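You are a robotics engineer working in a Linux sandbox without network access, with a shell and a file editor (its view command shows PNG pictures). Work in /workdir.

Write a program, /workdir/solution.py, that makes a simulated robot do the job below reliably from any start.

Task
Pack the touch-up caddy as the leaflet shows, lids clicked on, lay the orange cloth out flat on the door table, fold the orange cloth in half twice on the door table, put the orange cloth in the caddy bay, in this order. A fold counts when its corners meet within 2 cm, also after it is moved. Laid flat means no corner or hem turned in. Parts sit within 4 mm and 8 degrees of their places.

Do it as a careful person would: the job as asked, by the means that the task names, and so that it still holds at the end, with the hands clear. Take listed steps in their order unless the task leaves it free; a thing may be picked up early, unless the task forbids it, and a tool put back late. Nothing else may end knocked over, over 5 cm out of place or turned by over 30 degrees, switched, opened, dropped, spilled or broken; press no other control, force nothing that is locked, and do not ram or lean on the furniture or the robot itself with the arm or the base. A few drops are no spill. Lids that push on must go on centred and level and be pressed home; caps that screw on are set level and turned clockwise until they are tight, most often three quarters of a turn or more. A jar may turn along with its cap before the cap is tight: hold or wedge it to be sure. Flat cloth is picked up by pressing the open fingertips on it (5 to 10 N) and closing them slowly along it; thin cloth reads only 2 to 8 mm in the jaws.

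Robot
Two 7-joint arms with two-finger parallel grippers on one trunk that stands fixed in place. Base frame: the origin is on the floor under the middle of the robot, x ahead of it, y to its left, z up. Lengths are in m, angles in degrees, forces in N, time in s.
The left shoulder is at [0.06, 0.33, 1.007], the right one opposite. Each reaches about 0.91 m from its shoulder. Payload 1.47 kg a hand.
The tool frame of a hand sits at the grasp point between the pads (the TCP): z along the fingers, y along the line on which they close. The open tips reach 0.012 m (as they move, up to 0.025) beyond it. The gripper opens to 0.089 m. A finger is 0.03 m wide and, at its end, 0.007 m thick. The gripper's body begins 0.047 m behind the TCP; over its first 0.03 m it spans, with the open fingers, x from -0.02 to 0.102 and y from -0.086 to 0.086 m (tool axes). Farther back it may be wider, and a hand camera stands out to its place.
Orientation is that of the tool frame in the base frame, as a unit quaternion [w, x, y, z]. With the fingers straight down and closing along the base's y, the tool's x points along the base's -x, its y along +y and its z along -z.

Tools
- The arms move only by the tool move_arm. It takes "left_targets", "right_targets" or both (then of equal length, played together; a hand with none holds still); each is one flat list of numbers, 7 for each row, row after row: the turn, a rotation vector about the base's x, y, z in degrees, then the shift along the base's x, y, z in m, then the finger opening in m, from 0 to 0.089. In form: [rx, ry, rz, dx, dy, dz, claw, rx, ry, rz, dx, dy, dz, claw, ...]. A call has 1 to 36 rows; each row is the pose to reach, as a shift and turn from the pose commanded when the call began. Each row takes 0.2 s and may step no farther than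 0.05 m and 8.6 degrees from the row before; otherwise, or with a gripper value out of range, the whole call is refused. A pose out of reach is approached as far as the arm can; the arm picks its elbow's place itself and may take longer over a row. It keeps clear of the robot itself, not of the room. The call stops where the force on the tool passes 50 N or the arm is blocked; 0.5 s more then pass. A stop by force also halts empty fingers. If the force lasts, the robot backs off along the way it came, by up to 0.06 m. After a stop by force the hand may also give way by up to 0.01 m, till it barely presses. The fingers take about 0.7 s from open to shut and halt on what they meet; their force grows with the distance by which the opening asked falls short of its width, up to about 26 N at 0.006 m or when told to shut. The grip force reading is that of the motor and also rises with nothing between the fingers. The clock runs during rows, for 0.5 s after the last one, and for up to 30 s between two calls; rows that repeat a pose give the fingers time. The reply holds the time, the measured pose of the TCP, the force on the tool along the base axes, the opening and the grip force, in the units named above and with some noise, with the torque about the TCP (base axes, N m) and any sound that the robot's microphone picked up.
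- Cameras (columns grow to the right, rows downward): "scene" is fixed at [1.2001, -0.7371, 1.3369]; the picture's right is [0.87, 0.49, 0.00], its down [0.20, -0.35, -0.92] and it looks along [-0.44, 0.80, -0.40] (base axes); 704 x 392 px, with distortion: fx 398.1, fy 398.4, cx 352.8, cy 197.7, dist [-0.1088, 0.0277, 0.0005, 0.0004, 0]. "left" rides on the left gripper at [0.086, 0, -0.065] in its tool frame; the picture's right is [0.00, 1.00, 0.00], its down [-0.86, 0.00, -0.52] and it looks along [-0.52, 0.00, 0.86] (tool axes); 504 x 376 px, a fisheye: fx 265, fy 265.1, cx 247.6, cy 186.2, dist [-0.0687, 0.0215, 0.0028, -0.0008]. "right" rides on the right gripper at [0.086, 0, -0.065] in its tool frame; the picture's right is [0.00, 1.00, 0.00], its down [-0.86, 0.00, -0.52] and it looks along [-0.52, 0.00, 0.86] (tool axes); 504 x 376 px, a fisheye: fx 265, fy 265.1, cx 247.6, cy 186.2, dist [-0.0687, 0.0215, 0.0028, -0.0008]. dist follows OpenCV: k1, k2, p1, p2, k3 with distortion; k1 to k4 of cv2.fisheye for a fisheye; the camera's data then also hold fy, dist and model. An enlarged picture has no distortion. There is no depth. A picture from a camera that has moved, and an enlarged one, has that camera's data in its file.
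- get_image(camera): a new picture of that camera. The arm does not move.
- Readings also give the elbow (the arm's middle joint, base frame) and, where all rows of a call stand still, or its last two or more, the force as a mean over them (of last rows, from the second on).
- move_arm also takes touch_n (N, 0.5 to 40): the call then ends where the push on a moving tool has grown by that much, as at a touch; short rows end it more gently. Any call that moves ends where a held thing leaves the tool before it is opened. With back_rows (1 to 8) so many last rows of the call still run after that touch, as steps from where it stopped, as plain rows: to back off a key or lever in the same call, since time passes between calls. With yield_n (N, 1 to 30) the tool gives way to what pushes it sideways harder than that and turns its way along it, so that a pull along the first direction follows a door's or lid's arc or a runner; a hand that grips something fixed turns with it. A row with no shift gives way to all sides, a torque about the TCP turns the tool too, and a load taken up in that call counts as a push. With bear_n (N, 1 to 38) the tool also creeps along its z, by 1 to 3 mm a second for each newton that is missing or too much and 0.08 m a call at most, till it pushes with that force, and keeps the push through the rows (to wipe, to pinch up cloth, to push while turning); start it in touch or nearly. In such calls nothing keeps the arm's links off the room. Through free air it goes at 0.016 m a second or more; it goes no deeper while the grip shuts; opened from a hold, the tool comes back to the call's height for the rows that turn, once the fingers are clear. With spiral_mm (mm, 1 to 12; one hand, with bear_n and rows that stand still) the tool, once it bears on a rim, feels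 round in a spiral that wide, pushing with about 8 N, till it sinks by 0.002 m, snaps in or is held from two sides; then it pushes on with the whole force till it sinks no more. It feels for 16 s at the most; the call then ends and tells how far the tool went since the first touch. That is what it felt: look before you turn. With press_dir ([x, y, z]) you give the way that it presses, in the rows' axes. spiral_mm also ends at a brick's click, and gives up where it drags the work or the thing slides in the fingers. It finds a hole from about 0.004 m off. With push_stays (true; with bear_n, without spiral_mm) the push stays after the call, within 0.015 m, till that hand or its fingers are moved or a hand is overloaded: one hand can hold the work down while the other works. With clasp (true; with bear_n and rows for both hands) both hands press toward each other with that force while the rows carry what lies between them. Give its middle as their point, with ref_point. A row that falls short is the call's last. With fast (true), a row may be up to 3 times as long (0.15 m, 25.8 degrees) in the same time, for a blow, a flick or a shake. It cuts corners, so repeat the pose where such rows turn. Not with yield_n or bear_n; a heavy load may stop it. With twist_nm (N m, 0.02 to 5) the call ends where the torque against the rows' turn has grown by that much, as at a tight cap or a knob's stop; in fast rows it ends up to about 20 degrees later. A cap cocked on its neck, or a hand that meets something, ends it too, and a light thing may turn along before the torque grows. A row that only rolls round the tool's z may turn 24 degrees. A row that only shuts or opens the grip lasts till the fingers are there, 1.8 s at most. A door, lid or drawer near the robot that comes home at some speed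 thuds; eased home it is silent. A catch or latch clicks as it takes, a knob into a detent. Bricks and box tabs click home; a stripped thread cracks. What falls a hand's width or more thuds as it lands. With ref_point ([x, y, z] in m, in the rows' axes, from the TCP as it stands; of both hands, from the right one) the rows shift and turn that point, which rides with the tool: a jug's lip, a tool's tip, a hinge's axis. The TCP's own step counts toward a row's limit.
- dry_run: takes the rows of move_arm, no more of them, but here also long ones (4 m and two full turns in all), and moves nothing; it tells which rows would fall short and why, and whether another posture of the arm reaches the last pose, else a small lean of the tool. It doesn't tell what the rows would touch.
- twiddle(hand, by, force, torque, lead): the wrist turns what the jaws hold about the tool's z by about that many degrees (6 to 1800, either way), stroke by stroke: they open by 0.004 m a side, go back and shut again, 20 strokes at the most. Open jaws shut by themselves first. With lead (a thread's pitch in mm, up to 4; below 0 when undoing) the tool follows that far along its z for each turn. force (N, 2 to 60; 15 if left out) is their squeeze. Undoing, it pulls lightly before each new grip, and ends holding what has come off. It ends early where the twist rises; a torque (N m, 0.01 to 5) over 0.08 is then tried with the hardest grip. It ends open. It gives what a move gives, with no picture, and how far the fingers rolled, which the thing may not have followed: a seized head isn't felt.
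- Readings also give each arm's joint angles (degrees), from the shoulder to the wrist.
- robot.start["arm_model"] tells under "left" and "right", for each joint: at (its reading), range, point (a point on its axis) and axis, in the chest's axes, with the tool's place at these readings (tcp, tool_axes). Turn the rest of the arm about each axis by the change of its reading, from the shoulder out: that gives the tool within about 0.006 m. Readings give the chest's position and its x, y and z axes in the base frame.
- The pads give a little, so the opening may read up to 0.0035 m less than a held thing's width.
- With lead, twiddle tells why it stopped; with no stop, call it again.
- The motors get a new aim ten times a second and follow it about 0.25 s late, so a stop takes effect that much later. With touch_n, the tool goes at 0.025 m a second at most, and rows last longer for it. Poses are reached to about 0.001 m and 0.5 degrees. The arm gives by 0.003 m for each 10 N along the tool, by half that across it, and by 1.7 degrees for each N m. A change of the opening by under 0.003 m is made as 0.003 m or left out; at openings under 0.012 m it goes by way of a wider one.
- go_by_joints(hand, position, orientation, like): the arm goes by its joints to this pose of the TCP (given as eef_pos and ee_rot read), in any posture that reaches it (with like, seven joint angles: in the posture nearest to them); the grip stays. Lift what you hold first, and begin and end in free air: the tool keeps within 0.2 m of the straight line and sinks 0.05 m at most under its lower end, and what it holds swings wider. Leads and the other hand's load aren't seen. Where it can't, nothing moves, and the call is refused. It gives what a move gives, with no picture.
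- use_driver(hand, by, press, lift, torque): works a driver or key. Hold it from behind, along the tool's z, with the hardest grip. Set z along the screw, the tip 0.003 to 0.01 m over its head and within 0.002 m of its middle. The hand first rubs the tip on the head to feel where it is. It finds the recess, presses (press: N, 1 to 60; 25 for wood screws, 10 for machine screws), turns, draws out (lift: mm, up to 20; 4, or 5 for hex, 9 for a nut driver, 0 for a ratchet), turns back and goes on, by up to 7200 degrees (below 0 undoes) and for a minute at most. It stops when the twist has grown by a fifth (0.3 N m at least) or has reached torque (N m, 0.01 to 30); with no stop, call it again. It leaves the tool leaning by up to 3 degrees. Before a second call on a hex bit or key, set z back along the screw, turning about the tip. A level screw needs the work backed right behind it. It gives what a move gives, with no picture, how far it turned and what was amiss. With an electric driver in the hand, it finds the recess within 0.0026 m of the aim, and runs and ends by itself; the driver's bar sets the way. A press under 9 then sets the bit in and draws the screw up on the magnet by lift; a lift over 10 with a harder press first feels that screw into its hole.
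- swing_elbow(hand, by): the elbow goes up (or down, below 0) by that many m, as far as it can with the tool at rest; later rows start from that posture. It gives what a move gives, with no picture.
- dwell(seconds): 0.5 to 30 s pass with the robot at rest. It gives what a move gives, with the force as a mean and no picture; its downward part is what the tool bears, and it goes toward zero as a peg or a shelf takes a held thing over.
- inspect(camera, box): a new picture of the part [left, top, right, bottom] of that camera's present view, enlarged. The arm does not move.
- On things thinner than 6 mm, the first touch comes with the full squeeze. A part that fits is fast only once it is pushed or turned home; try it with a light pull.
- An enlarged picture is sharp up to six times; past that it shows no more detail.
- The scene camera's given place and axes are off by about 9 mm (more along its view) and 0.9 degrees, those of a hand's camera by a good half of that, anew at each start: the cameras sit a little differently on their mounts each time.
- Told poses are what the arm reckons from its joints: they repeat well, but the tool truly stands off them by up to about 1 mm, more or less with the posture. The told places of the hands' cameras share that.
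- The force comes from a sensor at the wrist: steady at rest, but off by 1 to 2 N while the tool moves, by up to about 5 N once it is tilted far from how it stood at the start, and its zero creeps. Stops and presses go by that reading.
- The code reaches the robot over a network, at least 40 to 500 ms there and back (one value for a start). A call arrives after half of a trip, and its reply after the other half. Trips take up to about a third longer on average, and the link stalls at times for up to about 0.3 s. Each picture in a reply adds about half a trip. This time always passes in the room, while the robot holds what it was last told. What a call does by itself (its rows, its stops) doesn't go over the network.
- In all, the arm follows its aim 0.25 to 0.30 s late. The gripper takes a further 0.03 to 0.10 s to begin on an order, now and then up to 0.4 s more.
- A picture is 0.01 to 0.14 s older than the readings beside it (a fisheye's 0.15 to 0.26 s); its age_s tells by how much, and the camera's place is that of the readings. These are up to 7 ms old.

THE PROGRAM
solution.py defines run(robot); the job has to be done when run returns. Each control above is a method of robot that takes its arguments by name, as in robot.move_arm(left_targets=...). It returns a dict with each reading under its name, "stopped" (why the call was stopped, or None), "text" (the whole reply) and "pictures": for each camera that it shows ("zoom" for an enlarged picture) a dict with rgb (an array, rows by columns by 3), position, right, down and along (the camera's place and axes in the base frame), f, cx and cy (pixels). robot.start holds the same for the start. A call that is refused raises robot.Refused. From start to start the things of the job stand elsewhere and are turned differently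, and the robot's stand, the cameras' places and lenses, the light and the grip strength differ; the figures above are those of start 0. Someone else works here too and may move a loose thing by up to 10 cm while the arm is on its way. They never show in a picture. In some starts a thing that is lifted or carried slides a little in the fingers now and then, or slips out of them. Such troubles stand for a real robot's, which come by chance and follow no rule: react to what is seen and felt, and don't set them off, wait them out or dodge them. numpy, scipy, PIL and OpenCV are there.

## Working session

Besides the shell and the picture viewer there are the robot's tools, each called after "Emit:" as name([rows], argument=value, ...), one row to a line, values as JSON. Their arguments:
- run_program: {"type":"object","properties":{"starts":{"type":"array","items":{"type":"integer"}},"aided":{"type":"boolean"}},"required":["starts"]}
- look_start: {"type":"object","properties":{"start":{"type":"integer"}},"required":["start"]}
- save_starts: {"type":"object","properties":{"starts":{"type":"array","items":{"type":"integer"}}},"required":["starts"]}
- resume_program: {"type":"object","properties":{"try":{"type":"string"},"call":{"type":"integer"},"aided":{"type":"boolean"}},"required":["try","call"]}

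Start 0 reads:
time_s: 0.0
left_eef_pos: [0.1858, 0.7102, 1.1603]
left_ee_rot: [0.0, 0.0, 1.0, 0.0]
left_contact_force: [0.0, 0.0, 0.0]
left_torque: [0.0, 0.0, 0.0]
left_width: 0.0888
left_gripper_force: 0.0
left_joint angles: [-68.0, -12.4, -3.1, 98.1, -0.7, 94.2, 109.0]
left_elbow: [0.0529, 0.32, 1.3039]
right_eef_pos: [0.3163, 0.053, 1.1804]
right_ee_rot: [0.0, 0.001, 1.0, 0.0]
right_contact_force: [0.0, 0.0, 0.0]
right_torque: [0.0, 0.0, 0.0]
right_width: 0.0888
right_gripper_force: 0.0
right_joint angles: [51.4, 1.1, 4.9, 80.3, -0.1, 98.7, -123.7]
right_elbow: [0.093, -0.2821, 1.299]
chest position: [0.0001, -0.0001, 1.0071]
chest axes: [[1.0, 0.0, 0.0], [0.0, 1.0, 0.0], [0.0, 0.0, 1.0]]
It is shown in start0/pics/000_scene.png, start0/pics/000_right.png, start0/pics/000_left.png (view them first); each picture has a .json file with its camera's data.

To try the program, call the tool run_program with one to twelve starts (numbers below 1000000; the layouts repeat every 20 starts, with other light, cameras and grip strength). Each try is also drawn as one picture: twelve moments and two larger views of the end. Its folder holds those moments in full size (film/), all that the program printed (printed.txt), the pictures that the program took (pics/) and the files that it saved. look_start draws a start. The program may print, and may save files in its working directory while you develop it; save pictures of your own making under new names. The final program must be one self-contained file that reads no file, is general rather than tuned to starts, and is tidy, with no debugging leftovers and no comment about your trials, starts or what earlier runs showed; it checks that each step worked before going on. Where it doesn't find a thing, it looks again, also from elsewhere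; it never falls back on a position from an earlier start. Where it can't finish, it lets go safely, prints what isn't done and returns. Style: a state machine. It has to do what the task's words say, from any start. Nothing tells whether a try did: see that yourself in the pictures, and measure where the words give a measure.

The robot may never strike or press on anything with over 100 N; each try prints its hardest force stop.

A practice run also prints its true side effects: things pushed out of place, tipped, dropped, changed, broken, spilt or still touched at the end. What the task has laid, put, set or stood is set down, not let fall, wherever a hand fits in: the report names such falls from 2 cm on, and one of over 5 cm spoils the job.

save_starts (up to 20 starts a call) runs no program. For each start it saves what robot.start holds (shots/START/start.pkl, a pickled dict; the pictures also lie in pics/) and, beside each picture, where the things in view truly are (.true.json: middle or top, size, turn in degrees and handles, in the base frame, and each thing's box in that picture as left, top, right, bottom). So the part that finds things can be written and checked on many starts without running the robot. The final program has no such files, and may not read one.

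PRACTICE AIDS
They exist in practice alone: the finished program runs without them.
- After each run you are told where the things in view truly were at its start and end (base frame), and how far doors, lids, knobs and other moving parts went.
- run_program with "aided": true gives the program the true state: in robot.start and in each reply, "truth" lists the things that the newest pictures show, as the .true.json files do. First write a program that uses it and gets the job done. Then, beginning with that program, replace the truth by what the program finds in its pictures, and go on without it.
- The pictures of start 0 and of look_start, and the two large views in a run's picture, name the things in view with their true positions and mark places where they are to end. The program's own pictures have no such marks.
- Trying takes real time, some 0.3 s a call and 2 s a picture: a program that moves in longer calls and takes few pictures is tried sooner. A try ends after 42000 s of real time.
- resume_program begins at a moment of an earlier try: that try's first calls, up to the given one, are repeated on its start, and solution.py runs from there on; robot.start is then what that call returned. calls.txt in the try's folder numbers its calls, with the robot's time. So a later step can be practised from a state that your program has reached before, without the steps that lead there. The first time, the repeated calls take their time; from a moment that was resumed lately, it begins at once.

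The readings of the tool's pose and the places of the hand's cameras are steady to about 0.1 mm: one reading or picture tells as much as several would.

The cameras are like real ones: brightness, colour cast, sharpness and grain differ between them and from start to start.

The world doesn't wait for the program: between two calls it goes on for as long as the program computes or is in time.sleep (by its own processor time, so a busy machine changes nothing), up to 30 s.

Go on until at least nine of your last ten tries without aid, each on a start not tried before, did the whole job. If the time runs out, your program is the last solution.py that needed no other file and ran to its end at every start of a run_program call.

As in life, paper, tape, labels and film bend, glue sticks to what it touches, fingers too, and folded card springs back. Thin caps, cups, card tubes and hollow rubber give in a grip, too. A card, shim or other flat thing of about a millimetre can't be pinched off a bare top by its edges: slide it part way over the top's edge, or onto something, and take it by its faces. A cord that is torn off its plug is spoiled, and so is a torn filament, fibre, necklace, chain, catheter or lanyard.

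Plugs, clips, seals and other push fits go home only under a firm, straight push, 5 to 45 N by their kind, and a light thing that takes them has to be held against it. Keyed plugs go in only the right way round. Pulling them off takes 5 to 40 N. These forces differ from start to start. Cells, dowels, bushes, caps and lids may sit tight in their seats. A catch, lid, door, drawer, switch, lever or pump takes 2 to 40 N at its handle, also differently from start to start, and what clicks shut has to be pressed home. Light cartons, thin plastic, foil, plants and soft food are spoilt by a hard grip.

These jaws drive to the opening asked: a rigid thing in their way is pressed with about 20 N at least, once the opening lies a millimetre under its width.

```bash
cd /workdir; ls -laR . | head -50; cat start0/pics/*.json; nproc; free -g; python3 -c "import cv2, numpy, scipy; print(cv2.__version__, numpy.__version__, scipy.__version__)"; python3 --version
```

```text
.:
total 16
drwxr-xr-x  4 agent agent 4096 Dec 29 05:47 .
drwxr-xr-x 22 root  root  4096 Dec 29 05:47 ..
drwxr-xr-x  2 agent agent 4096 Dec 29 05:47 pics
drwxr-xr-x  3 agent agent 4096 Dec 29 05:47 start0

./pics:
total 8
drwxr-xr-x 2 agent agent 4096 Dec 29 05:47 .
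drwxr-xr-x 4 agent agent 4096 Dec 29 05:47 ..

./start0:
total 12
drwxr-xr-x 3 agent agent 4096 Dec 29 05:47 .
drwxr-xr-x 4 agent agent 4096 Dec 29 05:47 ..
drwxr-xr-x 2 agent agent 4096 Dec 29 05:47 pics

./start0/pics:
total 1004
drwxr-xr-x 2 agent agent   4096 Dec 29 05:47 .
drwxr-xr-x 3 agent agent   4096 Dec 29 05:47 ..
-rw-r--r-- 1 agent agent    273 Jan  1  1970 000_left.json
-rw-r--r-- 1 agent agent 270916 Jan  1  1970 000_left.png
-rw-r--r-- 1 agent agent    274 Jan  1  1970 000_right.json
-rw-r--r-- 1 agent agent 297853 Jan  1  1970 000_right.png
-rw-r--r-- 1 agent agent    275 Jan  1  1970 000_scene.json
-rw-r--r-- 1 agent agent 433372 Jan  1  1970 000_scene.png
{"position": [0.0999, 0.7093, 1.2252], "right": [-0.0022, 1.0, -0.0006], "down": [0.8569, 0.0023, 0.5154], "along": [0.5154, 0.0007, -0.8569], "f": 265.0, "cx": 247.6, "cy": 186.2, "fy": 265.1, "dist": [-0.0687, 0.0215, 0.0028, -0.0008], "model": "fisheye", "age_s": 0.166}{"position": [0.2303, 0.0522, 1.2452], "right": [-0.0006, 1.0, -0.0008], "down": [0.8569, 0.0009, 0.5155], "along": [0.5155, -0.0004, -0.8569], "f": 265.0, "cx": 247.6, "cy": 186.2, "fy": 265.1, "dist": [-0.0687, 0.0215, 0.0028, -0.0008], "model": "fisheye", "age_s": 0.167}{"position": [1.2001, -0.7371, 1.3369], "right": [0.8745, 0.4851, 0.0], "down": [0.195, -0.3516, -0.9156], "along": [-0.4441, 0.8007, -0.4021], "f": 398.1, "cx": 352.8, "cy": 197.7, "fy": 398.4, "dist": [-0.1088, 0.0277, 0.0005, 0.0004, 0], "model": "radial", "age_s": 0.105}2
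               total        used        free      shared  buff/cache   available
Mem:               3           0           3           0           0           3
Swap:              0           0           0
4.12.0 2.3.5 1.16.1
Python 3.13.15
```

View /workdir/start0/pics/000_scene.png

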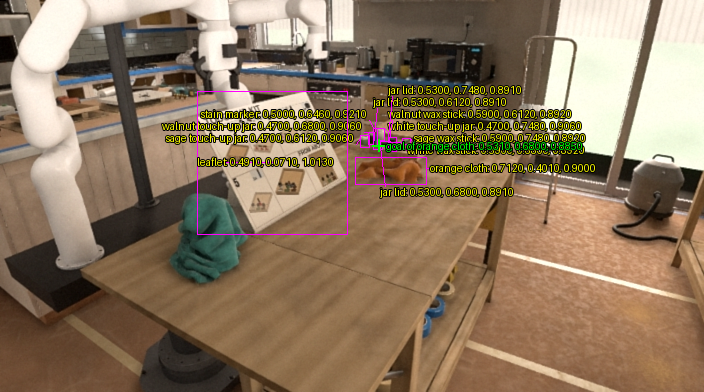

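View /workdir/start0/pics/000_right.png

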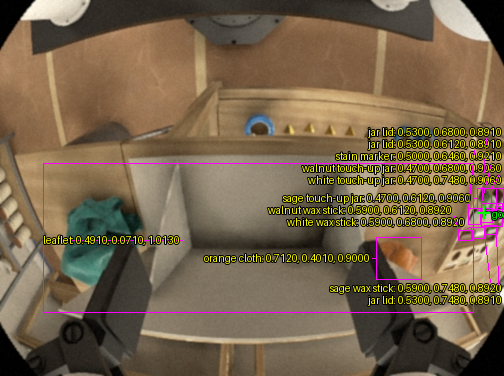

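View /workdir/start0/pics/000_left.png

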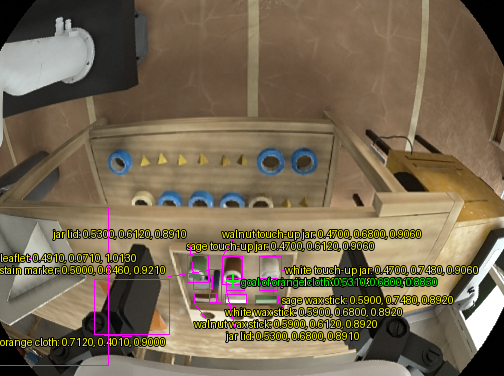

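Emit:
save_starts(starts=[0,1,2,3,4,5,6,7,8,9])

```text
shots/0: start.pkl, pics/000_scene.true.json, pics/000_right.true.json, pics/000_left.true.json
shots/1: start.pkl, pics/000_scene.true.json, pics/000_right.true.json, pics/000_left.true.json
shots/2: start.pkl, pics/000_scene.true.json, pics/000_right.true.json, pics/000_left.true.json
shots/3: start.pkl, pics/000_scene.true.json, pics/000_right.true.json, pics/000_left.true.json
shots/4: start.pkl, pics/000_scene.true.json, pics/000_right.true.json, pics/000_left.true.json
shots/5: start.pkl, pics/000_scene.true.json, pics/000_right.true.json, pics/000_left.true.json
shots/6: start.pkl, pics/000_scene.true.json, pics/000_right.true.json, pics/000_left.true.json
shots/7: start.pkl, pics/000_scene.true.json, pics/000_right.true.json, pics/000_left.true.json
shots/8: start.pkl, pics/000_scene.true.json, pics/000_right.true.json, pics/000_left.true.json
shots/9: start.pkl, pics/000_scene.true.json, pics/000_right.true.json, pics/000_left.true.json
```

```bash
cd /workdir; ls -R shots/0; cat shots/0/pics/000_scene.true.json; echo; python3 -c "
import pickle
s=pickle.load(open('shots/0/start.pkl','rb'))
for k,v in s.items():
    if k=='pictures':
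        for c,p in v.items():
            print(c,{a:(b if a!='rgb' else b.shape) for a,b in p.items()})
    else: print(k,':',v)
"
```

```text
shots/0:
pics
start.pkl

shots/0/pics:
000_left.json
000_left.png
000_left.true.json
000_right.json
000_right.png
000_right.true.json
000_scene.json
000_scene.png
000_scene.true.json
{"time_s": 0.0, "things": [{"name": "white touch-up jar", "centre": [0.47, 0.748, 0.906], "size": [0.035, 0.035, 0.043], "yaw": 90.0, "tilt": 0, "foot_top_z": [0.885, 0.928], "box": [377, 128, 384, 140]}, {"name": "white wax stick", "centre": [0.59, 0.68, 0.892], "size": [0.048, 0.014, 0.014], "yaw": 90.0, "tilt": 0, "foot_top_z": [0.885, 0.899], "box": [395, 142, 403, 149]}, {"name": "sage touch-up jar", "centre": [0.47, 0.612, 0.906], "size": [0.035, 0.035, 0.043], "yaw": 90.0, "tilt": 0, "foot_top_z": [0.885, 0.928], "box": [360, 135, 369, 147]}, {"name": "sage wax stick", "centre": [0.59, 0.748, 0.892], "size": [0.048, 0.014, 0.014], "yaw": 90.0, "tilt": 0, "foot_top_z": [0.885, 0.899], "box": [402, 138, 410, 144]}, {"name": "walnut touch-up jar", "centre": [0.47, 0.68, 0.906], "size": [0.035, 0.035, 0.043], "yaw": 90.0, "tilt": 0, "foot_top_z": [0.885, 0.928], "box": [368, 132, 373, 144]}, {"name": "walnut wax stick", "centre": [0.59, 0.612, 0.892], "size": [0.048, 0.014, 0.014], "yaw": 90.0, "tilt": 0, "foot_top_z": [0.885, 0.899], "box": [388, 146, 396, 151]}, {"name": "stain marker", "centre": [0.5, 0.646, 0.921], "size": [0.015, 0.015, 0.072], "yaw": 90.0, "tilt": 0, "foot_top_z": [0.885, 0.957], "box": [373, 128, 377, 146]}, {"name": "jar lid", "centre": [0.53, 0.612, 0.891], "size": [0.037, 0.037, 0.012], "yaw": 90.0, "tilt": 0, "foot_top_z": [0.885, 0.897], "box": [373, 145, 382, 149]}, {"name": "jar lid", "centre": [0.53, 0.68, 0.891],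 "size": [0.037, 0.037, 0.012], "yaw": 90.0, "tilt": 0, "foot_top_z": [0.885, 0.897], "box": [380, 141, 390, 146]}, {"name": "jar lid", "centre": [0.53, 0.748, 0.891], "size": [0.037, 0.037, 0.012], "yaw": 90.0, "tilt": 0, "foot_top_z": [0.885, 0.897], "box": [388, 137, 396, 142]}, {"name": "orange cloth", "centre": [0.712, 0.401, 0.9], "corners": [[0.58, 0.378, 0.895], [0.613, 0.295, 0.881], [0.784, 0.347, 0.881], [0.756, 0.482, 0.902]], "top_z": 0.941, "own_corners": [[0.725, 0.371, 0.881], [0.796, 0.436, 0.882], [0.734, 0.47, 0.916], [0.613, 0.295, 0.881]], "lies_open": 0.27, "box": [355, 157, 426, 184]}, {"name": "door table", "top": [0.7, 0.5, 0.88], "size": [1.24, 0.6], "yaw": 90.0}, {"name": "caddy bay", "top": [0.531, 0.68, 0.885], "size": [0.22, 0.199], "yaw": 90.0}, {"name": "leaflet", "centre": [0.491, 0.071, 1.013], "size": [0.42, 0.193, 0.265], "yaw": 90.0, "tilt": 0, "foot_top_z": [0.88, 1.145], "box": [197, 91, 347, 234]}]}
stopped : None
text : time_s: 0.0
left_eef_pos: [0.1858, 0.7102, 1.1603]
left_ee_rot: [0.0, 0.0, 1.0, 0.0]
left_contact_force: [0.0, 0.0, 0.0]
left_torque: [0.0, 0.0, 0.0]
left_width: 0.0888
left_gripper_force: 0.0
left_joint angles: [-68.0, -12.4, -3.1, 98.1, -0.7, 94.2, 109.0]
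left_elbow: [0.0529, 0.32, 1.3039]
right_eef_pos: [0.3163, 0.053, 1.1804]
right_ee_rot: [0.0, 0.001, 1.0, 0.0]
right_contact_force: [0.0, 0.0, 0.0]
right_torque: [0.0, 0.0, 0.0]
right_width: 0.0888
right_gripper_force: 0.0
right_joint angles: [51.4, 1.1, 4.9, 80.3, -0.1, 98.7, -123.7]
right_elbow: [0.093, -0.2821, 1.299]
chest position: [0.0001, -0.0001, 1.0071]
chest axes: [[1.0, 0.0, 0.0], [0.0, 1.0, 0.0], [0.0, 0.0, 1.0]]
time_s : 0.0
left_eef_pos : [0.1858, 0.7102, 1.1603]
left_ee_rot : [0.0, 0.0, 1.0, 0.0]
left_contact_force : [0.0, 0.0, 0.0]
left_torque : [0.0, 0.0, 0.0]
left_width : 0.0888
left_gripper_force : 0.0
left_joint angles : [-68.0, -12.4, -3.1, 98.1, -0.7, 94.2, 109.0]
left_elbow : [0.0529, 0.32, 1.3039]
right_eef_pos : [0.3163, 0.053, 1.1804]
right_ee_rot : [0.0, 0.001, 1.0, 0.0]
right_contact_force : [0.0, 0.0, 0.0]
right_torque : [0.0, 0.0, 0.0]
right_width : 0.0888
right_gripper_force : 0.0
right_joint angles : [51.4, 1.1, 4.9, 80.3, -0.1, 98.7, -123.7]
right_elbow : [0.093, -0.2821, 1.299]
chest position : [0.0001, -0.0001, 1.0071]
chest axes : [[1.0, 0.0, 0.0], [0.0, 1.0, 0.0], [0.0, 0.0, 1.0]]
scene {'position': array([ 1.2001, -0.7371,  1.3369]), 'right': array([0.8745, 0.4851, 0.    ]), 'down': array([ 0.195 , -0.3516, -0.9156]), 'along': array([-0.4441,  0.8007, -0.4021]), 'f': 398.1, 'cx': 352.8, 'cy': 197.7, 'fy': 398.4, 'dist': array([-0.1088,  0.0277,  0.0005,  0.0004,  0.    ]), 'model': 'radial', 'age_s': 0.105, 'rgb': (392, 704, 3)}
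right {'position': array([0.2303, 0.0522, 1.2452]), 'right': array([-6.e-04,  1.e+00, -8.e-04]), 'down': array([0.8569, 0.0009, 0.5155]), 'along': array([ 5.155e-01, -4.000e-04, -8.569e-01]), 'f': 265.0, 'cx': 247.6, 'cy': 186.2, 'fy': 265.1, 'dist': array([-0.0687,  0.0215,  0.0028, -0.0008]), 'model': 'fisheye', 'age_s': 0.167, 'rgb': (376, 504, 3)}
left {'position': array([0.0999, 0.7093, 1.2252]), 'right': array([-2.2e-03,  1.0e+00, -6.0e-04]), 'down': array([0.8569, 0.0023, 0.5154]), 'along': array([ 5.154e-01,  7.000e-04, -8.569e-01]), 'f': 265.0, 'cx': 247.6, 'cy': 186.2, 'fy': 265.1, 'dist': array([-0.0687,  0.0215,  0.0028, -0.0008]), 'model': 'fisheye', 'age_s': 0.166, 'rgb': (376, 504, 3)}
arm_model : {'left': {'at': [-68.0, -12.37, -3.08, 98.15, -0.67, 94.18, 108.99], 'range': [[-175.0, 175.0], [-116.0, 118.0], [-175.0, 175.0], [-3.0, 181.0], [-175.0, 175.0], [-95.0, 178.0], [-175.0, 175.0]], 'point': [[0.06, 0.33, 0.0], [0.06, 0.33, 0.0], [0.0365, 0.2718, 0.2862], [0.053, 0.3203, 0.2974], [0.1612, 0.6383, 0.3998], [0.1612, 0.6383, 0.3998], [0.1859, 0.7102, 0.3029]], 'axis': [[0.0, 0.0, -1.0], [-0.9272, 0.3746, 0.0], [0.0803, 0.1987, -0.9768], [-0.9455, 0.3254, -0.0115], [-0.3237, -0.9433, -0.0733], [-0.9459, 0.3246, 0.0001], [0.0, -0.0004, 1.0]], 'slides': [False, False, False, False, False, False, False], 'tcp': [0.1859, 0.7103, 0.1531], 'tool_axes': [[-1.0, -0.0008, 0.0], [-0.0008, 1.0, 0.0004], [0.0, 0.0004, -1.0]]}, 'right': {'at': [51.4, 1.06, 4.89, 80.28, -0.08, 98.65, -123.66], 'range': [[-175.0, 175.0], [-116.0, 118.0], [-175.0, 175.0], [-3.0, 181.0], [-175.0, 175.0], [-95.0, 178.0], [-175.0, 175.0]], 'point': [[0.06, -0.33, 0.0], [0.06, -0.33, 0.0], [0.0634, -0.3258, 0.293], [0.0925, -0.2821, 0.292], [0.2741, -0.0103, 0.4202], [0.2741, -0.0103, 0.4202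], [0.3163, 0.053, 0.3232]], 'axis': [[0.0, 0.0, 1.0], [-0.7816, 0.6238, 0.0], [0.0115, 0.0144, 0.9998], [-0.8319, 0.5549, 0.0016], [0.5488, 0.8223, 0.1506], [-0.8318, 0.5551, 0.0002], [-0.0001, 0.0003, -1.0]], 'slides': [False, False, False, False, False, False, False], 'tcp': [0.3163, 0.053, 0.1734], 'tool_axes': [[-1.0, 0.0011, 0.0001], [0.0011, 1.0, 0.0003], [-0.0001, 0.0003, -1.0]]}}
```

Emit:
save_starts(starts=[10,11,12,13,14,15,16,17,18,19])

```text
shots/10: start.pkl, pics/000_scene.true.json, pics/000_right.true.json, pics/000_left.true.json
shots/11: start.pkl, pics/000_scene.true.json, pics/000_right.true.json, pics/000_left.true.json
shots/12: start.pkl, pics/000_scene.true.json, pics/000_right.true.json, pics/000_left.true.json
shots/13: start.pkl, pics/000_scene.true.json, pics/000_right.true.json, pics/000_left.true.json
shots/14: start.pkl, pics/000_scene.true.json, pics/000_right.true.json, pics/000_left.true.json
shots/15: start.pkl, pics/000_scene.true.json, pics/000_right.true.json, pics/000_left.true.json
shots/16: start.pkl, pics/000_scene.true.json, pics/000_right.true.json, pics/000_left.true.json
shots/17: start.pkl, pics/000_scene.true.json, pics/000_right.true.json, pics/000_left.true.json
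shots/18: start.pkl, pics/000_scene.true.json, pics/000_right.true.json, pics/000_left.true.json
shots/19: start.pkl, pics/000_scene.true.json, pics/000_right.true.json, pics/000_left.true.json
```

```bash
cd /workdir; python3 -c "
import pickle, json
for i in range(20):
    s=pickle.load(open(f'shots/{i}/start.pkl','rb'))
    th={}
    for c in ['scene','left','right']:
        t=json.load(open(f'shots/{i}/pics/000_{c}.true.json'))
        for x in t['things']:
            key=(x['name'],tuple(x.get('centre',x.get('top',[]))))
            th[key]=x
    print('=====',i,'L',s['left_eef_pos'],'R',s['right_eef_pos'],'cam',s['scene']['position'],s['scene']['along'], s['chest position'])
    for k in sorted(th):
        x=th[k]
        if 'cloth' in k[0]:
            print('   ',k,x.get('top_z'),x.get('own_corners'),x.get('lies_open'))
        else:
            print('   ',k,x.get('size'),x.get('yaw'),x.get('tilt'))
" | head -170
```

```text
Traceback (most recent call last):
  File "<string>", line 11, in <module>
    print('=====',i,'L',s['left_eef_pos'],'R',s['right_eef_pos'],'cam',s['scene']['position'],s['scene']['along'], s['chest position'])
                                                                       ~^^^^^^^^^
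KeyError: 'scene'
```

```bash
cd /workdir; mkdir -p tmp; python3 -c "
from PIL import Image
for b in range(2):
    W=Image.new('RGB',(704*3,392*4))
    for k in range(10):
        i=b*10+k
        W.paste(Image.open(f'shots/{i}/pics/000_scene.png'),((k%3)*704,(k//3)*392))
    W.save(f'tmp/scenes{b}.png')
"
```

```text
(no output)
```

View /workdir/tmp/scenes0.png

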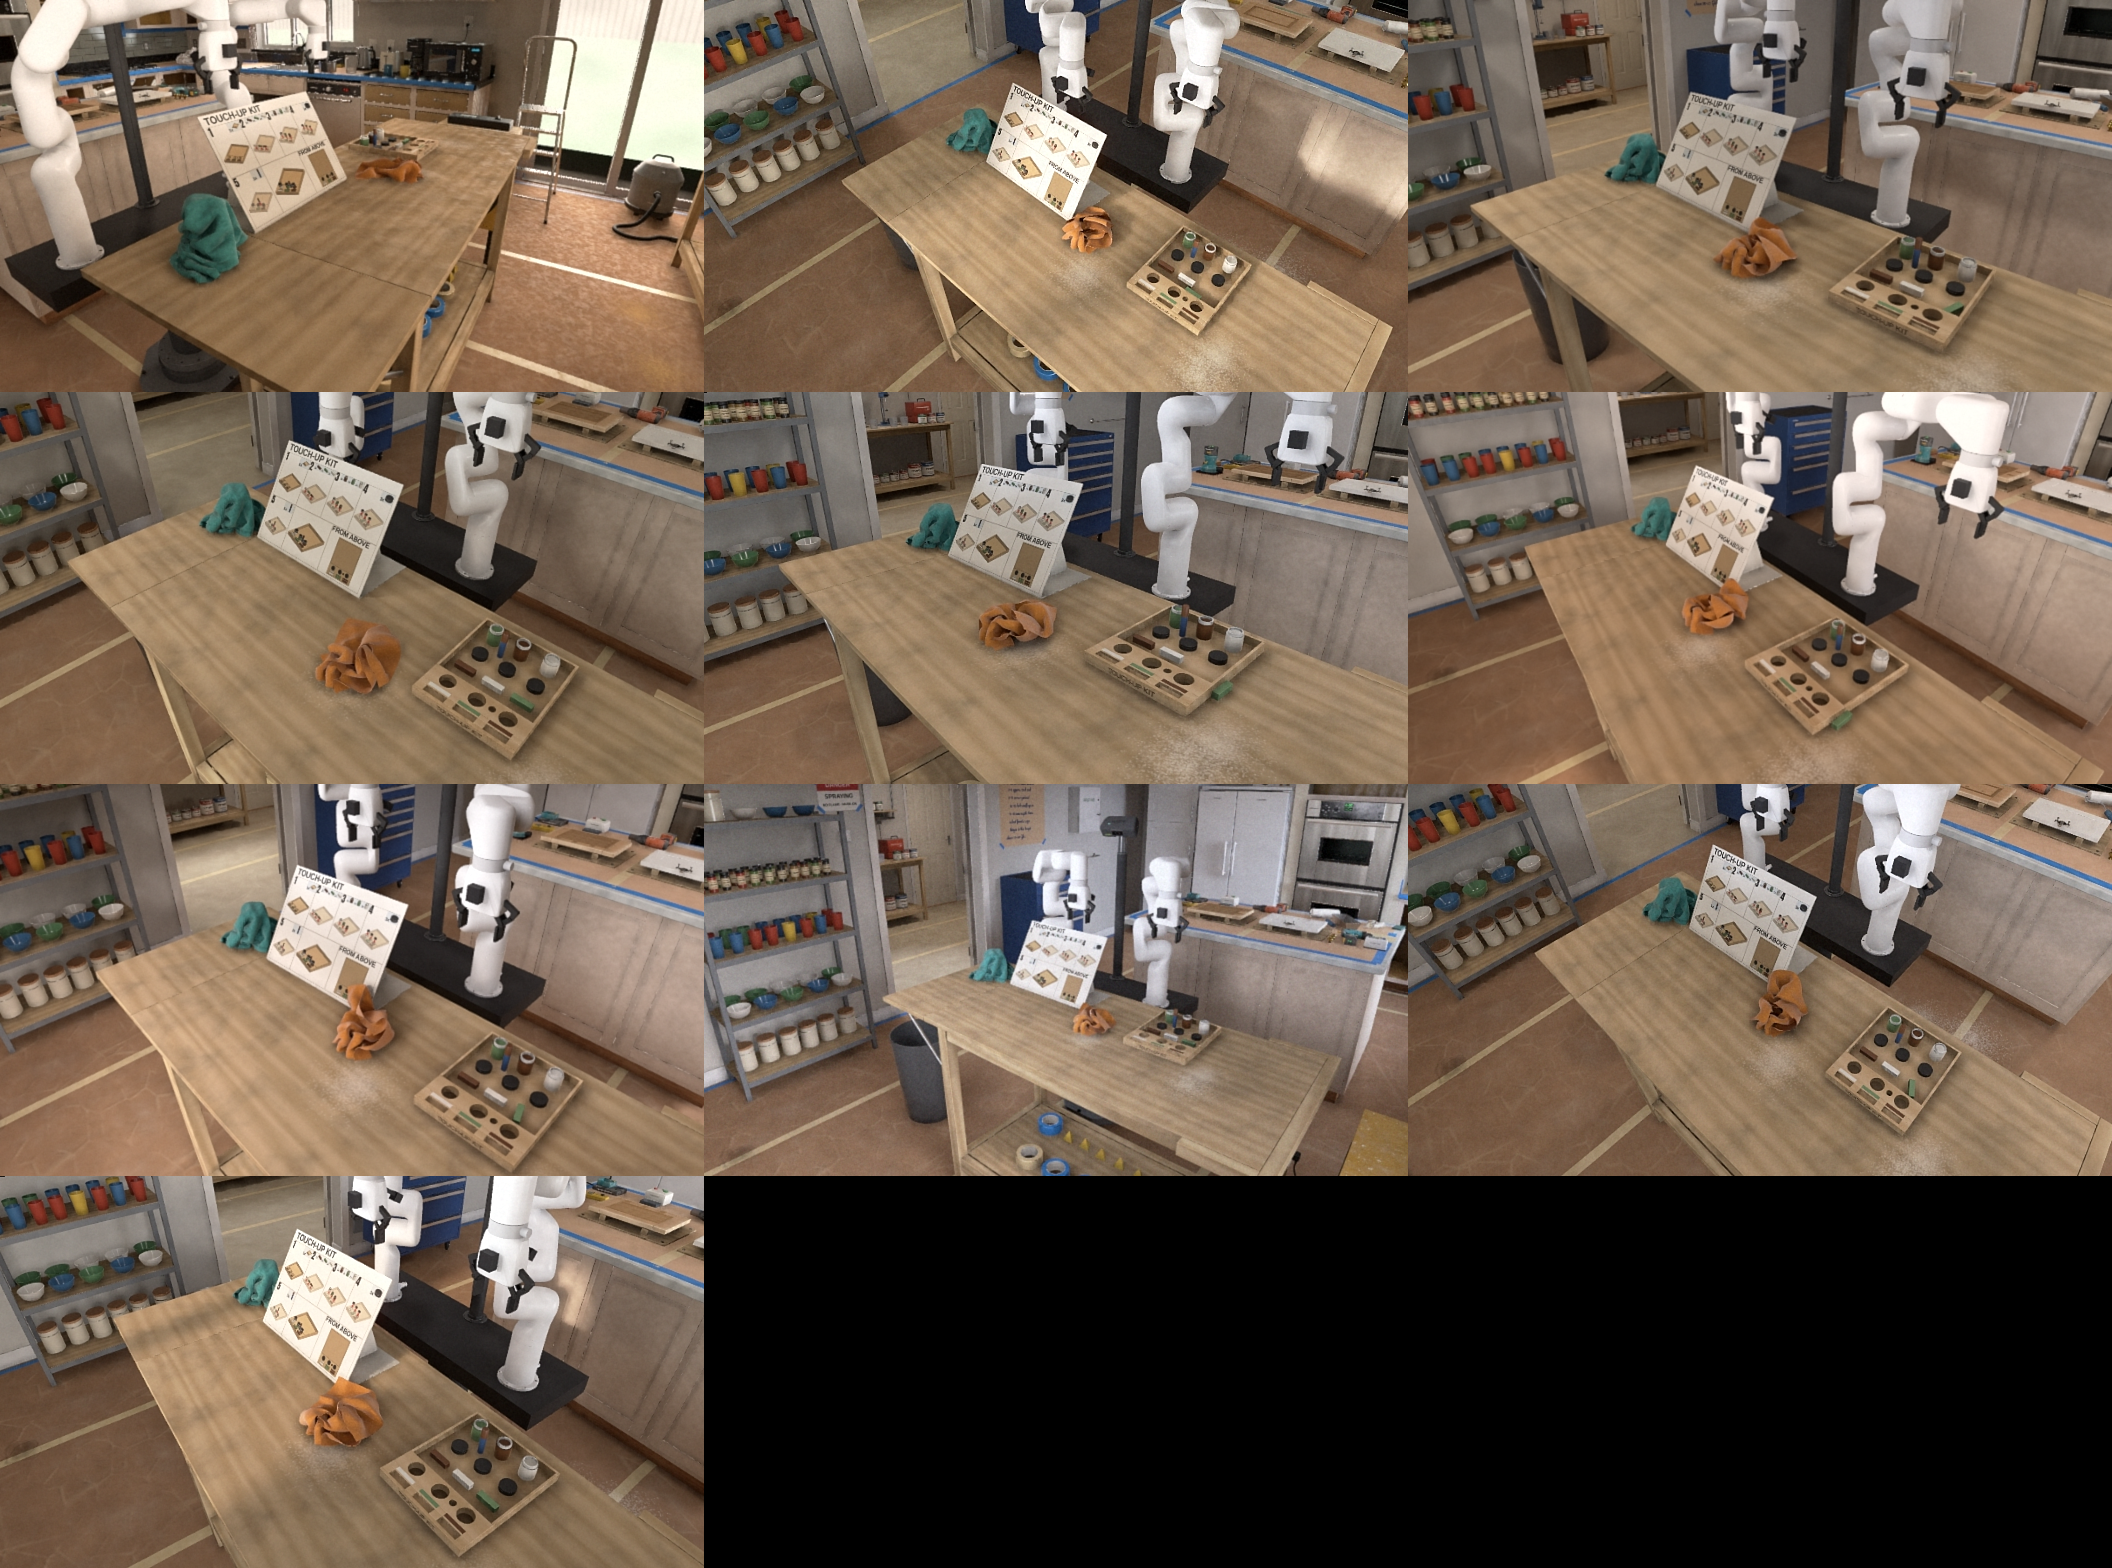

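```bash
cd /workdir; python3 -c "
import pickle, json
for i in range(20):
    s=pickle.load(open(f'shots/{i}/start.pkl','rb'))
    th={}
    for c in ['scene','left','right']:
        t=json.load(open(f'shots/{i}/pics/000_{c}.true.json'))
        for x in t['things']:
            key=(x['name'],tuple(x.get('centre',x.get('top',[]))))
            th[key]=x
    sc=s['pictures']['scene']
    print('=====',i,'L',s['left_eef_pos'],'R',s['right_eef_pos'],'cam',sc['position'],sc['along'], s['chest position'])
    for k in sorted(th):
        x=th[k]
        if 'cloth' in k[0]:
            print('   ',k,x.get('top_z'),x.get('own_corners'),x.get('lies_open'))
        elif i<3 or k[0] in ('caddy bay','door table','leaflet','sage wax stick','stain marker'):
            print('   ',k,x.get('size'),x.get('yaw'),x.get('tilt'))
"
```

```text
===== 0 L [0.1858, 0.7102, 1.1603] R [0.3163, 0.053, 1.1804] cam [ 1.2001 -0.7371  1.3369] [-0.4441  0.8007 -0.4021] [0.0001, -0.0001, 1.0071]
    ('caddy bay', (0.531, 0.68, 0.885)) [0.22, 0.199] 90.0 None
    ('door table', (0.7, 0.5, 0.88)) [1.24, 0.6] 90.0 None
    ('jar lid', (0.53, 0.612, 0.891)) [0.037, 0.037, 0.012] 90.0 0
    ('jar lid', (0.53, 0.68, 0.891)) [0.037, 0.037, 0.012] 90.0 0
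    ('jar lid', (0.53, 0.748, 0.891)) [0.037, 0.037, 0.012] 90.0 0
    ('leaflet', (0.491, 0.071, 1.013)) [0.42, 0.193, 0.265] 90.0 0
    ('orange cloth', (0.712, 0.401, 0.9)) 0.941 [[0.725, 0.371, 0.881], [0.796, 0.436, 0.882], [0.734, 0.47, 0.916], [0.613, 0.295, 0.881]] 0.27
    ('sage touch-up jar', (0.47, 0.612, 0.906)) [0.035, 0.035, 0.043] 90.0 0
    ('sage wax stick', (0.59, 0.748, 0.892)) [0.048, 0.014, 0.014] 90.0 0
    ('stain marker', (0.5, 0.646, 0.921)) [0.015, 0.015, 0.072] 90.0 0
    ('walnut touch-up jar', (0.47, 0.68, 0.906)) [0.035, 0.035, 0.043] 90.0 0
    ('walnut wax stick', (0.59, 0.612, 0.892)) [0.048, 0.014, 0.014] 90.0 0
    ('white touch-up jar', (0.47, 0.748, 0.906)) [0.035, 0.035, 0.043] 90.0 0
    ('white wax stick', (0.59, 0.68, 0.892)) [0.048, 0.014, 0.014] 90.0 0
===== 1 L [0.3231, 0.4682, 1.2099] R [0.3865, 0.064, 1.0996] cam [1.4303 0.9783 2.012 ] [-0.5227 -0.4838 -0.702 ] [0.0001, 0.0001, 1.0072]
    ('caddy bay', (0.53, 0.68, 0.885)) [0.22, 0.199] 90.0 None
    ('door table', (0.7, 0.5, 0.88)) [1.24, 0.6] 90.0 None
    ('jar lid', (0.53, 0.612, 0.891)) [0.037, 0.037, 0.012] 90.0 0
    ('jar lid', (0.53, 0.68, 0.891)) [0.037, 0.037, 0.012] 90.0 0
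    ('jar lid', (0.53, 0.748, 0.891)) [0.037, 0.037, 0.012] 90.0 0
    ('leaflet', (0.534, 0.081, 1.013)) [0.42, 0.193, 0.265] 87.0 0
    ('orange cloth', (0.627, 0.358, 0.899)) 0.937 [[0.664, 0.319, 0.881], [0.696, 0.412, 0.881], [0.625, 0.419, 0.924], [0.555, 0.289, 0.892]] 0.2
    ('sage touch-up jar', (0.47, 0.612, 0.906)) [0.035, 0.035, 0.043] 90.0 0
    ('sage wax stick', (0.62, 0.719, 0.892)) [0.048, 0.014, 0.014] -92.0 0
    ('stain marker', (0.5, 0.646, 0.921)) [0.015, 0.015, 0.072] 90.0 0
    ('teal t-shirt', (0.556, -0.252, 0.918)) None None None
    ('walnut touch-up jar', (0.47, 0.68, 0.906)) [0.035, 0.035, 0.043] 90.0 0
    ('walnut wax stick', (0.59, 0.612, 0.892)) [0.048, 0.014, 0.014] 90.0 0
    ('white touch-up jar', (0.47, 0.748, 0.906)) [0.035, 0.035, 0.043] 90.0 0
    ('white wax stick', (0.59, 0.68, 0.892)) [0.048, 0.014, 0.014] 90.0 0
===== 2 L [0.3439, 0.4952, 1.167] R [0.3145, 0.0625, 1.205] cam [1.3596 0.8956 1.4514] [-0.6703 -0.6048 -0.43  ] [0.0001, 0.0001, 1.0069]
    ('caddy bay', (0.531, 0.63, 0.885)) [0.22, 0.199] 90.0 None
    ('door table', (0.7, 0.45, 0.88)) [1.24, 0.6] 90.0 None
    ('jar lid', (0.53, 0.562, 0.891)) [0.037, 0.037, 0.012] 90.0 0
    ('jar lid', (0.53, 0.63, 0.891)) [0.037, 0.037, 0.012] 90.0 0
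    ('jar lid', (0.53, 0.698, 0.891)) [0.037, 0.037, 0.012] 90.0 0
    ('leaflet', (0.51, 0.027, 1.013)) [0.42, 0.193, 0.265] 86.0 0
    ('orange cloth', (0.69, 0.305, 0.901)) 0.94 [[0.71, 0.288, 0.881], [0.776, 0.337, 0.884], [0.715, 0.38, 0.911], [0.619, 0.217, 0.892]] 0.26
    ('sage touch-up jar', (0.47, 0.562, 0.906)) [0.035, 0.035, 0.043] 90.0 0
    ('sage wax stick', (0.603, 0.72, 0.892)) [0.048, 0.014, 0.014] 160.0 0
    ('stain marker', (0.5, 0.596, 0.921)) [0.015, 0.015, 0.072] 90.0 0
    ('touch-up caddy', (0.57, 0.63, 0.892)) [0.232, 0.29, 0.024] 90.0 0
    ('walnut touch-up jar', (0.47, 0.63, 0.906)) [0.035, 0.035, 0.043] 90.0 0
    ('walnut wax stick', (0.59, 0.562, 0.892)) [0.048, 0.014, 0.014] 90.0 0
    ('white touch-up jar', (0.47, 0.698, 0.906)) [0.035, 0.035, 0.043] 90.0 0
    ('white wax stick', (0.59, 0.63, 0.892)) [0.048, 0.014, 0.014] 90.0 0
===== 3 L [0.3227, 0.4648, 1.2218] R [0.3905, 0.0266, 1.0992] cam [1.2611 0.9045 1.6518] [-0.5659 -0.544  -0.6195] [0.0001, 0.0001, 1.0068]
    ('caddy bay', (0.53, 0.68, 0.885)) [0.22, 0.199] 90.0 None
    ('door table', (0.7, 0.5, 0.88)) [1.24, 0.6] 90.0 None
    ('leaflet', (0.47, 0.07, 1.013)) [0.42, 0.193, 0.265] 90.0 0
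    ('orange cloth', (0.733, 0.427, 0.899)) 0.95 [[0.759, 0.375, 0.881], [0.823, 0.455, 0.882], [0.754, 0.511, 0.887], [0.638, 0.309, 0.881]] 0.32
    ('sage wax stick', (0.59, 0.748, 0.892)) [0.048, 0.014, 0.014] 90.0 0
    ('stain marker', (0.5, 0.646, 0.921)) [0.015, 0.015, 0.072] 90.0 0
===== 4 L [0.1862, 0.7098, 1.1779] R [0.3198, 0.024, 1.159] cam [1.259  1.0709 1.3851] [-0.6183 -0.6711 -0.4091] [-0.0, 0.0, 1.007]
    ('caddy bay', (0.53, 0.68, 0.885)) [0.22, 0.199] 90.0 None
    ('door table', (0.7, 0.5, 0.88)) [1.24, 0.6] 90.0 None
    ('leaflet', (0.508, 0.084, 1.013)) [0.42, 0.193, 0.265] 92.0 0
    ('orange cloth', (0.735, 0.378, 0.9)) 0.941 [[0.754, 0.342, 0.881], [0.822, 0.417, 0.881], [0.772, 0.451, 0.926], [0.63, 0.272, 0.881]] 0.28
    ('sage wax stick', (0.613, 0.806, 0.887)) [0.048, 0.014, 0.014] -2.0 0
    ('stain marker', (0.5, 0.646, 0.921)) [0.015, 0.015, 0.072] 90.0 0
===== 5 L [0.1859, 0.71, 1.1528] R [0.3201, 0.0104, 1.2144] cam [1.0753 1.136  1.5285] [-0.4839 -0.6883 -0.5405] [-0.0001, -0.0001, 1.007]
    ('caddy bay', (0.531, 0.68, 0.885)) [0.22, 0.199] 90.0 None
    ('door table', (0.7, 0.5, 0.88)) [1.24, 0.6] 90.0 None
    ('leaflet', (0.492, 0.083, 1.013)) [0.42, 0.193, 0.265] 92.0 0
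    ('orange cloth', (0.67, 0.346, 0.903)) 0.945 [[0.698, 0.319, 0.881], [0.75, 0.395, 0.888], [0.69, 0.402, 0.91], [0.567, 0.249, 0.912]] 0.27
    ('sage wax stick', (0.648, 0.807, 0.887)) [0.048, 0.014, 0.014] 5.0 0
    ('stain marker', (0.5, 0.646, 0.921)) [0.015, 0.015, 0.072] 90.0 0
===== 6 L [0.3781, 0.4612, 1.1258] R [0.3205, 0.0189, 1.2239] cam [1.2402 0.9476 1.618 ] [-0.5716 -0.5965 -0.5635] [-0.0, -0.0, 1.0069]
    ('caddy bay', (0.53, 0.68, 0.885)) [0.22, 0.199] 90.0 None
    ('door table', (0.7, 0.5, 0.88)) [1.24, 0.6] 90.0 None
    ('leaflet', (0.498, 0.08, 1.013)) [0.42, 0.193, 0.265] 93.0 0
    ('orange cloth', (0.634, 0.336, 0.903)) 0.964 [[0.667, 0.315, 0.881], [0.719, 0.392, 0.886], [0.654, 0.389, 0.92], [0.568, 0.207, 0.922]] 0.23
    ('sage wax stick', (0.596, 0.738, 0.892)) [0.048, 0.014, 0.014] 16.0 0
    ('stain marker', (0.5, 0.646, 0.921)) [0.015, 0.015, 0.072] 90.0 0
===== 7 L [0.3935, 0.5289, 1.1814] R [0.3155, 0.0555, 1.1609] cam [1.9601 1.347  1.6884] [-0.7086 -0.601  -0.3697] [-0.0001, -0.0001, 1.0069]
    ('caddy bay', (0.53, 0.68, 0.885)) [0.22, 0.199] 90.0 None
    ('door table', (0.7, 0.5, 0.88)) [1.24, 0.6] 90.0 None
    ('leaflet', (0.487, 0.085, 1.013)) [0.42, 0.193, 0.265] 88.0 0
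    ('orange cloth', (0.669, 0.398, 0.899)) 0.949 [[0.693, 0.358, 0.881], [0.752, 0.44, 0.881], [0.693, 0.476, 0.904], [0.582, 0.29, 0.913]] 0.29
    ('sage wax stick', (0.59, 0.748, 0.892)) [0.048, 0.014, 0.014] 90.0 0
    ('stain marker', (0.5, 0.646, 0.921)) [0.015, 0.015, 0.072] 90.0 0
===== 8 L [0.3731, 0.4913, 1.2248] R [0.3199, 0.0145, 1.1991] cam [1.1719 0.8138 1.8188] [-0.4832 -0.4688 -0.7394] [0.0001, -0.0001, 1.0069]
    ('caddy bay', (0.531, 0.68, 0.885)) [0.22, 0.199] 90.0 None
    ('door table', (0.7, 0.5, 0.88)) [1.24, 0.6] 90.0 None
    ('leaflet', (0.488, 0.073, 1.013)) [0.42, 0.193, 0.265] 90.0 0
    ('orange cloth', (0.641, 0.341, 0.902)) 0.945 [[0.662, 0.318, 0.881], [0.718, 0.388, 0.882], [0.66, 0.405, 0.929], [0.576, 0.234, 0.9]] 0.24
    ('sage wax stick', (0.602, 0.749, 0.892)) [0.048, 0.014, 0.014] -152.0 0
    ('stain marker', (0.5, 0.646, 0.921)) [0.015, 0.015, 0.072] 90.0 0
===== 9 L [0.3521, 0.3965, 1.1504] R [0.3912, -0.0124, 1.174] cam [1.1026 0.9264 1.6343] [-0.4524 -0.6385 -0.6226] [-0.0001, 0.0, 1.0071]
    ('caddy bay', (0.53, 0.58, 0.885)) [0.22, 0.199] 90.0 None
    ('door table', (0.7, 0.4, 0.88)) [1.24, 0.6] 90.0 None
    ('leaflet', (0.537, -0.015, 1.013)) [0.42, 0.193, 0.265] 92.0 0
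    ('orange cloth', (0.695, 0.285, 0.899)) 0.94 [[0.718, 0.25, 0.881], [0.773, 0.331, 0.889], [0.709, 0.373, 0.901], [0.618, 0.168, 0.908]] 0.32
    ('sage wax stick', (0.59, 0.648, 0.892)) [0.048, 0.014, 0.014] 90.0 0
    ('stain marker', (0.5, 0.546, 0.921)) [0.015, 0.015, 0.072] 90.0 0
===== 10 L [0.1858, 0.7101, 1.2287] R [0.3905, 0.0344, 1.1202] cam [1.2966 0.8735 1.6309] [-0.6129 -0.5081 -0.6051] [-0.0, -0.0, 1.0071]
    ('caddy bay', (0.53, 0.68, 0.885)) [0.22, 0.199] 90.0 None
    ('door table', (0.7, 0.5, 0.88)) [1.24, 0.6] 90.0 None
    ('leaflet', (0.485, 0.072, 1.013)) [0.42, 0.193, 0.265] 89.0 0
    ('orange cloth', (0.749, 0.396, 0.901)) 0.949 [[0.771, 0.347, 0.881], [0.839, 0.422, 0.883], [0.782, 0.465, 0.916], [0.658, 0.288, 0.881]] 0.28
    ('sage wax stick', (0.614, 0.751, 0.892)) [0.048, 0.014, 0.014] 78.0 0
    ('stain marker', (0.5, 0.646, 0.921)) [0.015, 0.015, 0.072] 90.0 0
===== 11 L [0.3282, 0.3255, 1.2208] R [0.3206, 0.0058, 1.1955] cam [-0.0246  1.0822  1.297 ] [ 0.5983 -0.7283 -0.3341] [0.0002, -0.0002, 1.007]
    ('caddy bay', (0.531, 0.58, 0.885)) [0.22, 0.199] 90.0 None
    ('door table', (0.7, 0.4, 0.88)) [1.24, 0.6] 90.0 None
    ('leaflet', (0.538, -0.017, 1.013)) [0.42, 0.193, 0.265] 82.0 0
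    ('orange cloth', (0.691, 0.309, 0.901)) 0.954 [[0.722, 0.27, 0.881], [0.77, 0.352, 0.881], [0.7, 0.385, 0.92], [0.613, 0.186, 0.88]] 0.31
    ('sage wax stick', (0.62, 0.718, 0.887)) [0.048, 0.014, 0.014] 151.0 0
    ('stain marker', (0.5, 0.546, 0.921)) [0.015, 0.015, 0.072] 90.0 0
===== 12 L [0.1861, 0.7104, 1.1429] R [0.3202, 0.0006, 1.1901] cam [1.4931 1.759  1.5362] [-0.5149 -0.7997 -0.3088] [0.0001, -0.0001, 1.007]
    ('caddy bay', (0.531, 0.63, 0.885)) [0.22, 0.199] 90.0 None
    ('door table', (0.7, 0.45, 0.88)) [1.24, 0.6] 90.0 None
    ('leaflet', (0.543, 0.023, 1.013)) [0.42, 0.193, 0.265] 89.0 0
    ('orange cloth', (0.669, 0.29, 0.901)) 0.953 [[0.701, 0.266, 0.881], [0.743, 0.343, 0.894], [0.68, 0.357, 0.923], [0.612, 0.194, 0.936]] 0.26
    ('sage wax stick', (0.633, 0.759, 0.887)) [0.048, 0.014, 0.014] 171.0 0
    ('stain marker', (0.5, 0.596, 0.921)) [0.015, 0.015, 0.072] 90.0 0
===== 13 L [0.3926, 0.4614, 1.1399] R [0.3903, 0.0297, 1.0993] cam [1.242  1.2795 1.8441] [-0.4138 -0.6654 -0.6213] [0.0, 0.0001, 1.0072]
    ('caddy bay', (0.53, 0.68, 0.885)) [0.22, 0.199] 90.0 None
    ('door table', (0.7, 0.5, 0.88)) [1.24, 0.6] 90.0 None
    ('leaflet', (0.485, 0.074, 1.013)) [0.42, 0.193, 0.265] 91.0 0
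    ('orange cloth', (0.705, 0.364, 0.902)) 0.945 [[0.716, 0.343, 0.881], [0.762, 0.437, 0.905], [0.717, 0.443, 0.922], [0.633, 0.257, 0.881]] 0.28
    ('sage wax stick', (0.59, 0.748, 0.892)) [0.048, 0.014, 0.014] 90.0 0
    ('stain marker', (0.5, 0.646, 0.921)) [0.015, 0.015, 0.072] 90.0 0
===== 14 L [0.1856, 0.7098, 1.1721] R [0.3919, 0.0087, 1.1544] cam [ 1.5892 -0.7881  1.5922] [-0.572   0.6834 -0.4536] [0.0, -0.0, 1.007]
    ('caddy bay', (0.53, 0.68, 0.885)) [0.22, 0.199] 90.0 None
    ('door table', (0.7, 0.5, 0.88)) [1.24, 0.6] 90.0 None
    ('leaflet', (0.547, 0.077, 1.013)) [0.42, 0.193, 0.265] 93.0 0
    ('orange cloth', (0.73, 0.419, 0.897)) 0.945 [[0.741, 0.366, 0.881], [0.813, 0.434, 0.883], [0.73, 0.514, 0.881], [0.665, 0.291, 0.881]] 0.32
    ('sage wax stick', (0.632, 0.823, 0.887)) [0.048, 0.014, 0.014] 90.0 0
    ('stain marker', (0.5, 0.646, 0.921)) [0.015, 0.015, 0.072] 90.0 0
===== 15 L [0.4259, 0.473, 1.1553] R [0.3883, 0.0521, 1.0995] cam [1.1839 1.1367 1.3155] [-0.5559 -0.761  -0.3346] [-0.0, -0.0002, 1.0069]
    ('caddy bay', (0.53, 0.68, 0.885)) [0.22, 0.199] 90.0 None
    ('door table', (0.7, 0.5, 0.88)) [1.24, 0.6] 90.0 None
    ('leaflet', (0.478, 0.086, 1.013)) [0.42, 0.193, 0.265] 88.0 0
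    ('orange cloth', (0.618, 0.329, 0.905)) 0.976 [[0.654, 0.306, 0.881], [0.69, 0.396, 0.896], [0.63, 0.388, 0.926], [0.563, 0.203, 0.914]] 0.21
    ('sage wax stick', (0.59, 0.748, 0.892)) [0.048, 0.014, 0.014] 90.0 0
    ('stain marker', (0.5, 0.646, 0.921)) [0.015, 0.015, 0.072] 90.0 0
===== 16 L [0.3534, 0.5149, 1.134] R [0.3195, 0.0245, 1.1661] cam [1.2406 0.8311 1.7942] [-0.5197 -0.4715 -0.7125] [0.0, -0.0, 1.0068]
    ('caddy bay', (0.531, 0.68, 0.885)) [0.22, 0.199] 90.0 None
    ('door table', (0.7, 0.5, 0.88)) [1.24, 0.6] 90.0 None
    ('leaflet', (0.51, 0.081, 1.013)) [0.42, 0.193, 0.265] 83.0 0
    ('orange cloth', (0.604, 0.365, 0.9)) 0.934 [[0.634, 0.331, 0.881], [0.678, 0.399, 0.894], [0.617, 0.445, 0.909], [0.571, 0.348, 0.934]] 0.21
    ('sage wax stick', (0.616, 0.814, 0.887)) [0.048, 0.014, 0.014] 158.0 0
    ('stain marker', (0.5, 0.646, 0.921)) [0.015, 0.015, 0.072] 90.0 0
===== 17 L [0.3334, 0.4664, 1.2165] R [0.3154, 0.0534, 1.2083] cam [1.6964 1.4799 1.9637] [-0.5536 -0.6459 -0.5257] [-0.0, 0.0, 1.0071]
    ('caddy bay', (0.531, 0.68, 0.885)) [0.22, 0.199] 90.0 None
    ('door table', (0.7, 0.5, 0.88)) [1.24, 0.6] 90.0 None
    ('leaflet', (0.47, 0.07, 1.013)) [0.42, 0.193, 0.265] 90.0 0
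    ('orange cloth', (0.726, 0.369, 0.9)) 0.943 [[0.737, 0.349, 0.881], [0.799, 0.414, 0.886], [0.731, 0.457, 0.881], [0.667, 0.252, 0.881]] 0.29
    ('sage wax stick', (0.638, 0.819, 0.887)) [0.048, 0.014, 0.014] 172.0 0
    ('stain marker', (0.5, 0.646, 0.921)) [0.015, 0.015, 0.072] 90.0 0
===== 18 L [0.343, 0.4841, 1.1771] R [0.3877, 0.0557, 1.0994] cam [1.4046 0.843  2.1304] [-0.4905 -0.3931 -0.7778] [0.0001, 0.0, 1.0069]
    ('caddy bay', (0.53, 0.68, 0.885)) [0.22, 0.199] 90.0 None
    ('door table', (0.7, 0.5, 0.88)) [1.24, 0.6] 90.0 None
    ('leaflet', (0.502, 0.077, 1.013)) [0.42, 0.193, 0.265] 88.0 0
    ('orange cloth', (0.625, 0.361, 0.899)) 0.935 [[0.645, 0.331, 0.881], [0.704, 0.403, 0.881], [0.65, 0.435, 0.913], [0.544, 0.243, 0.884]] 0.28
    ('sage wax stick', (0.59, 0.748, 0.892)) [0.048, 0.014, 0.014] 90.0 0
    ('stain marker', (0.5, 0.646, 0.921)) [0.015, 0.015, 0.072] 90.0 0
===== 19 L [0.4401, 0.4621, 1.1675] R [0.3914, 0.0095, 1.1638] cam [1.2931 0.8125 1.7358] [-0.5865 -0.4798 -0.6525] [-0.0001, 0.0003, 1.0069]
    ('caddy bay', (0.53, 0.68, 0.885)) [0.22, 0.199] 90.0 None
    ('door table', (0.7, 0.5, 0.88)) [1.24, 0.6] 90.0 None
    ('leaflet', (0.517, 0.083, 1.013)) [0.42, 0.193, 0.265] 86.0 0
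    ('orange cloth', (0.726, 0.36, 0.901)) 0.941 [[0.748, 0.331, 0.881], [0.808, 0.395, 0.882], [0.737, 0.419, 0.932], [0.64, 0.24, 0.884]] 0.29
    ('sage wax stick', (0.59, 0.748, 0.892)) [0.048, 0.014, 0.014] 90.0 0
    ('stain marker', (0.5, 0.646, 0.921)) [0.015, 0.015, 0.072] 90.0 0
```

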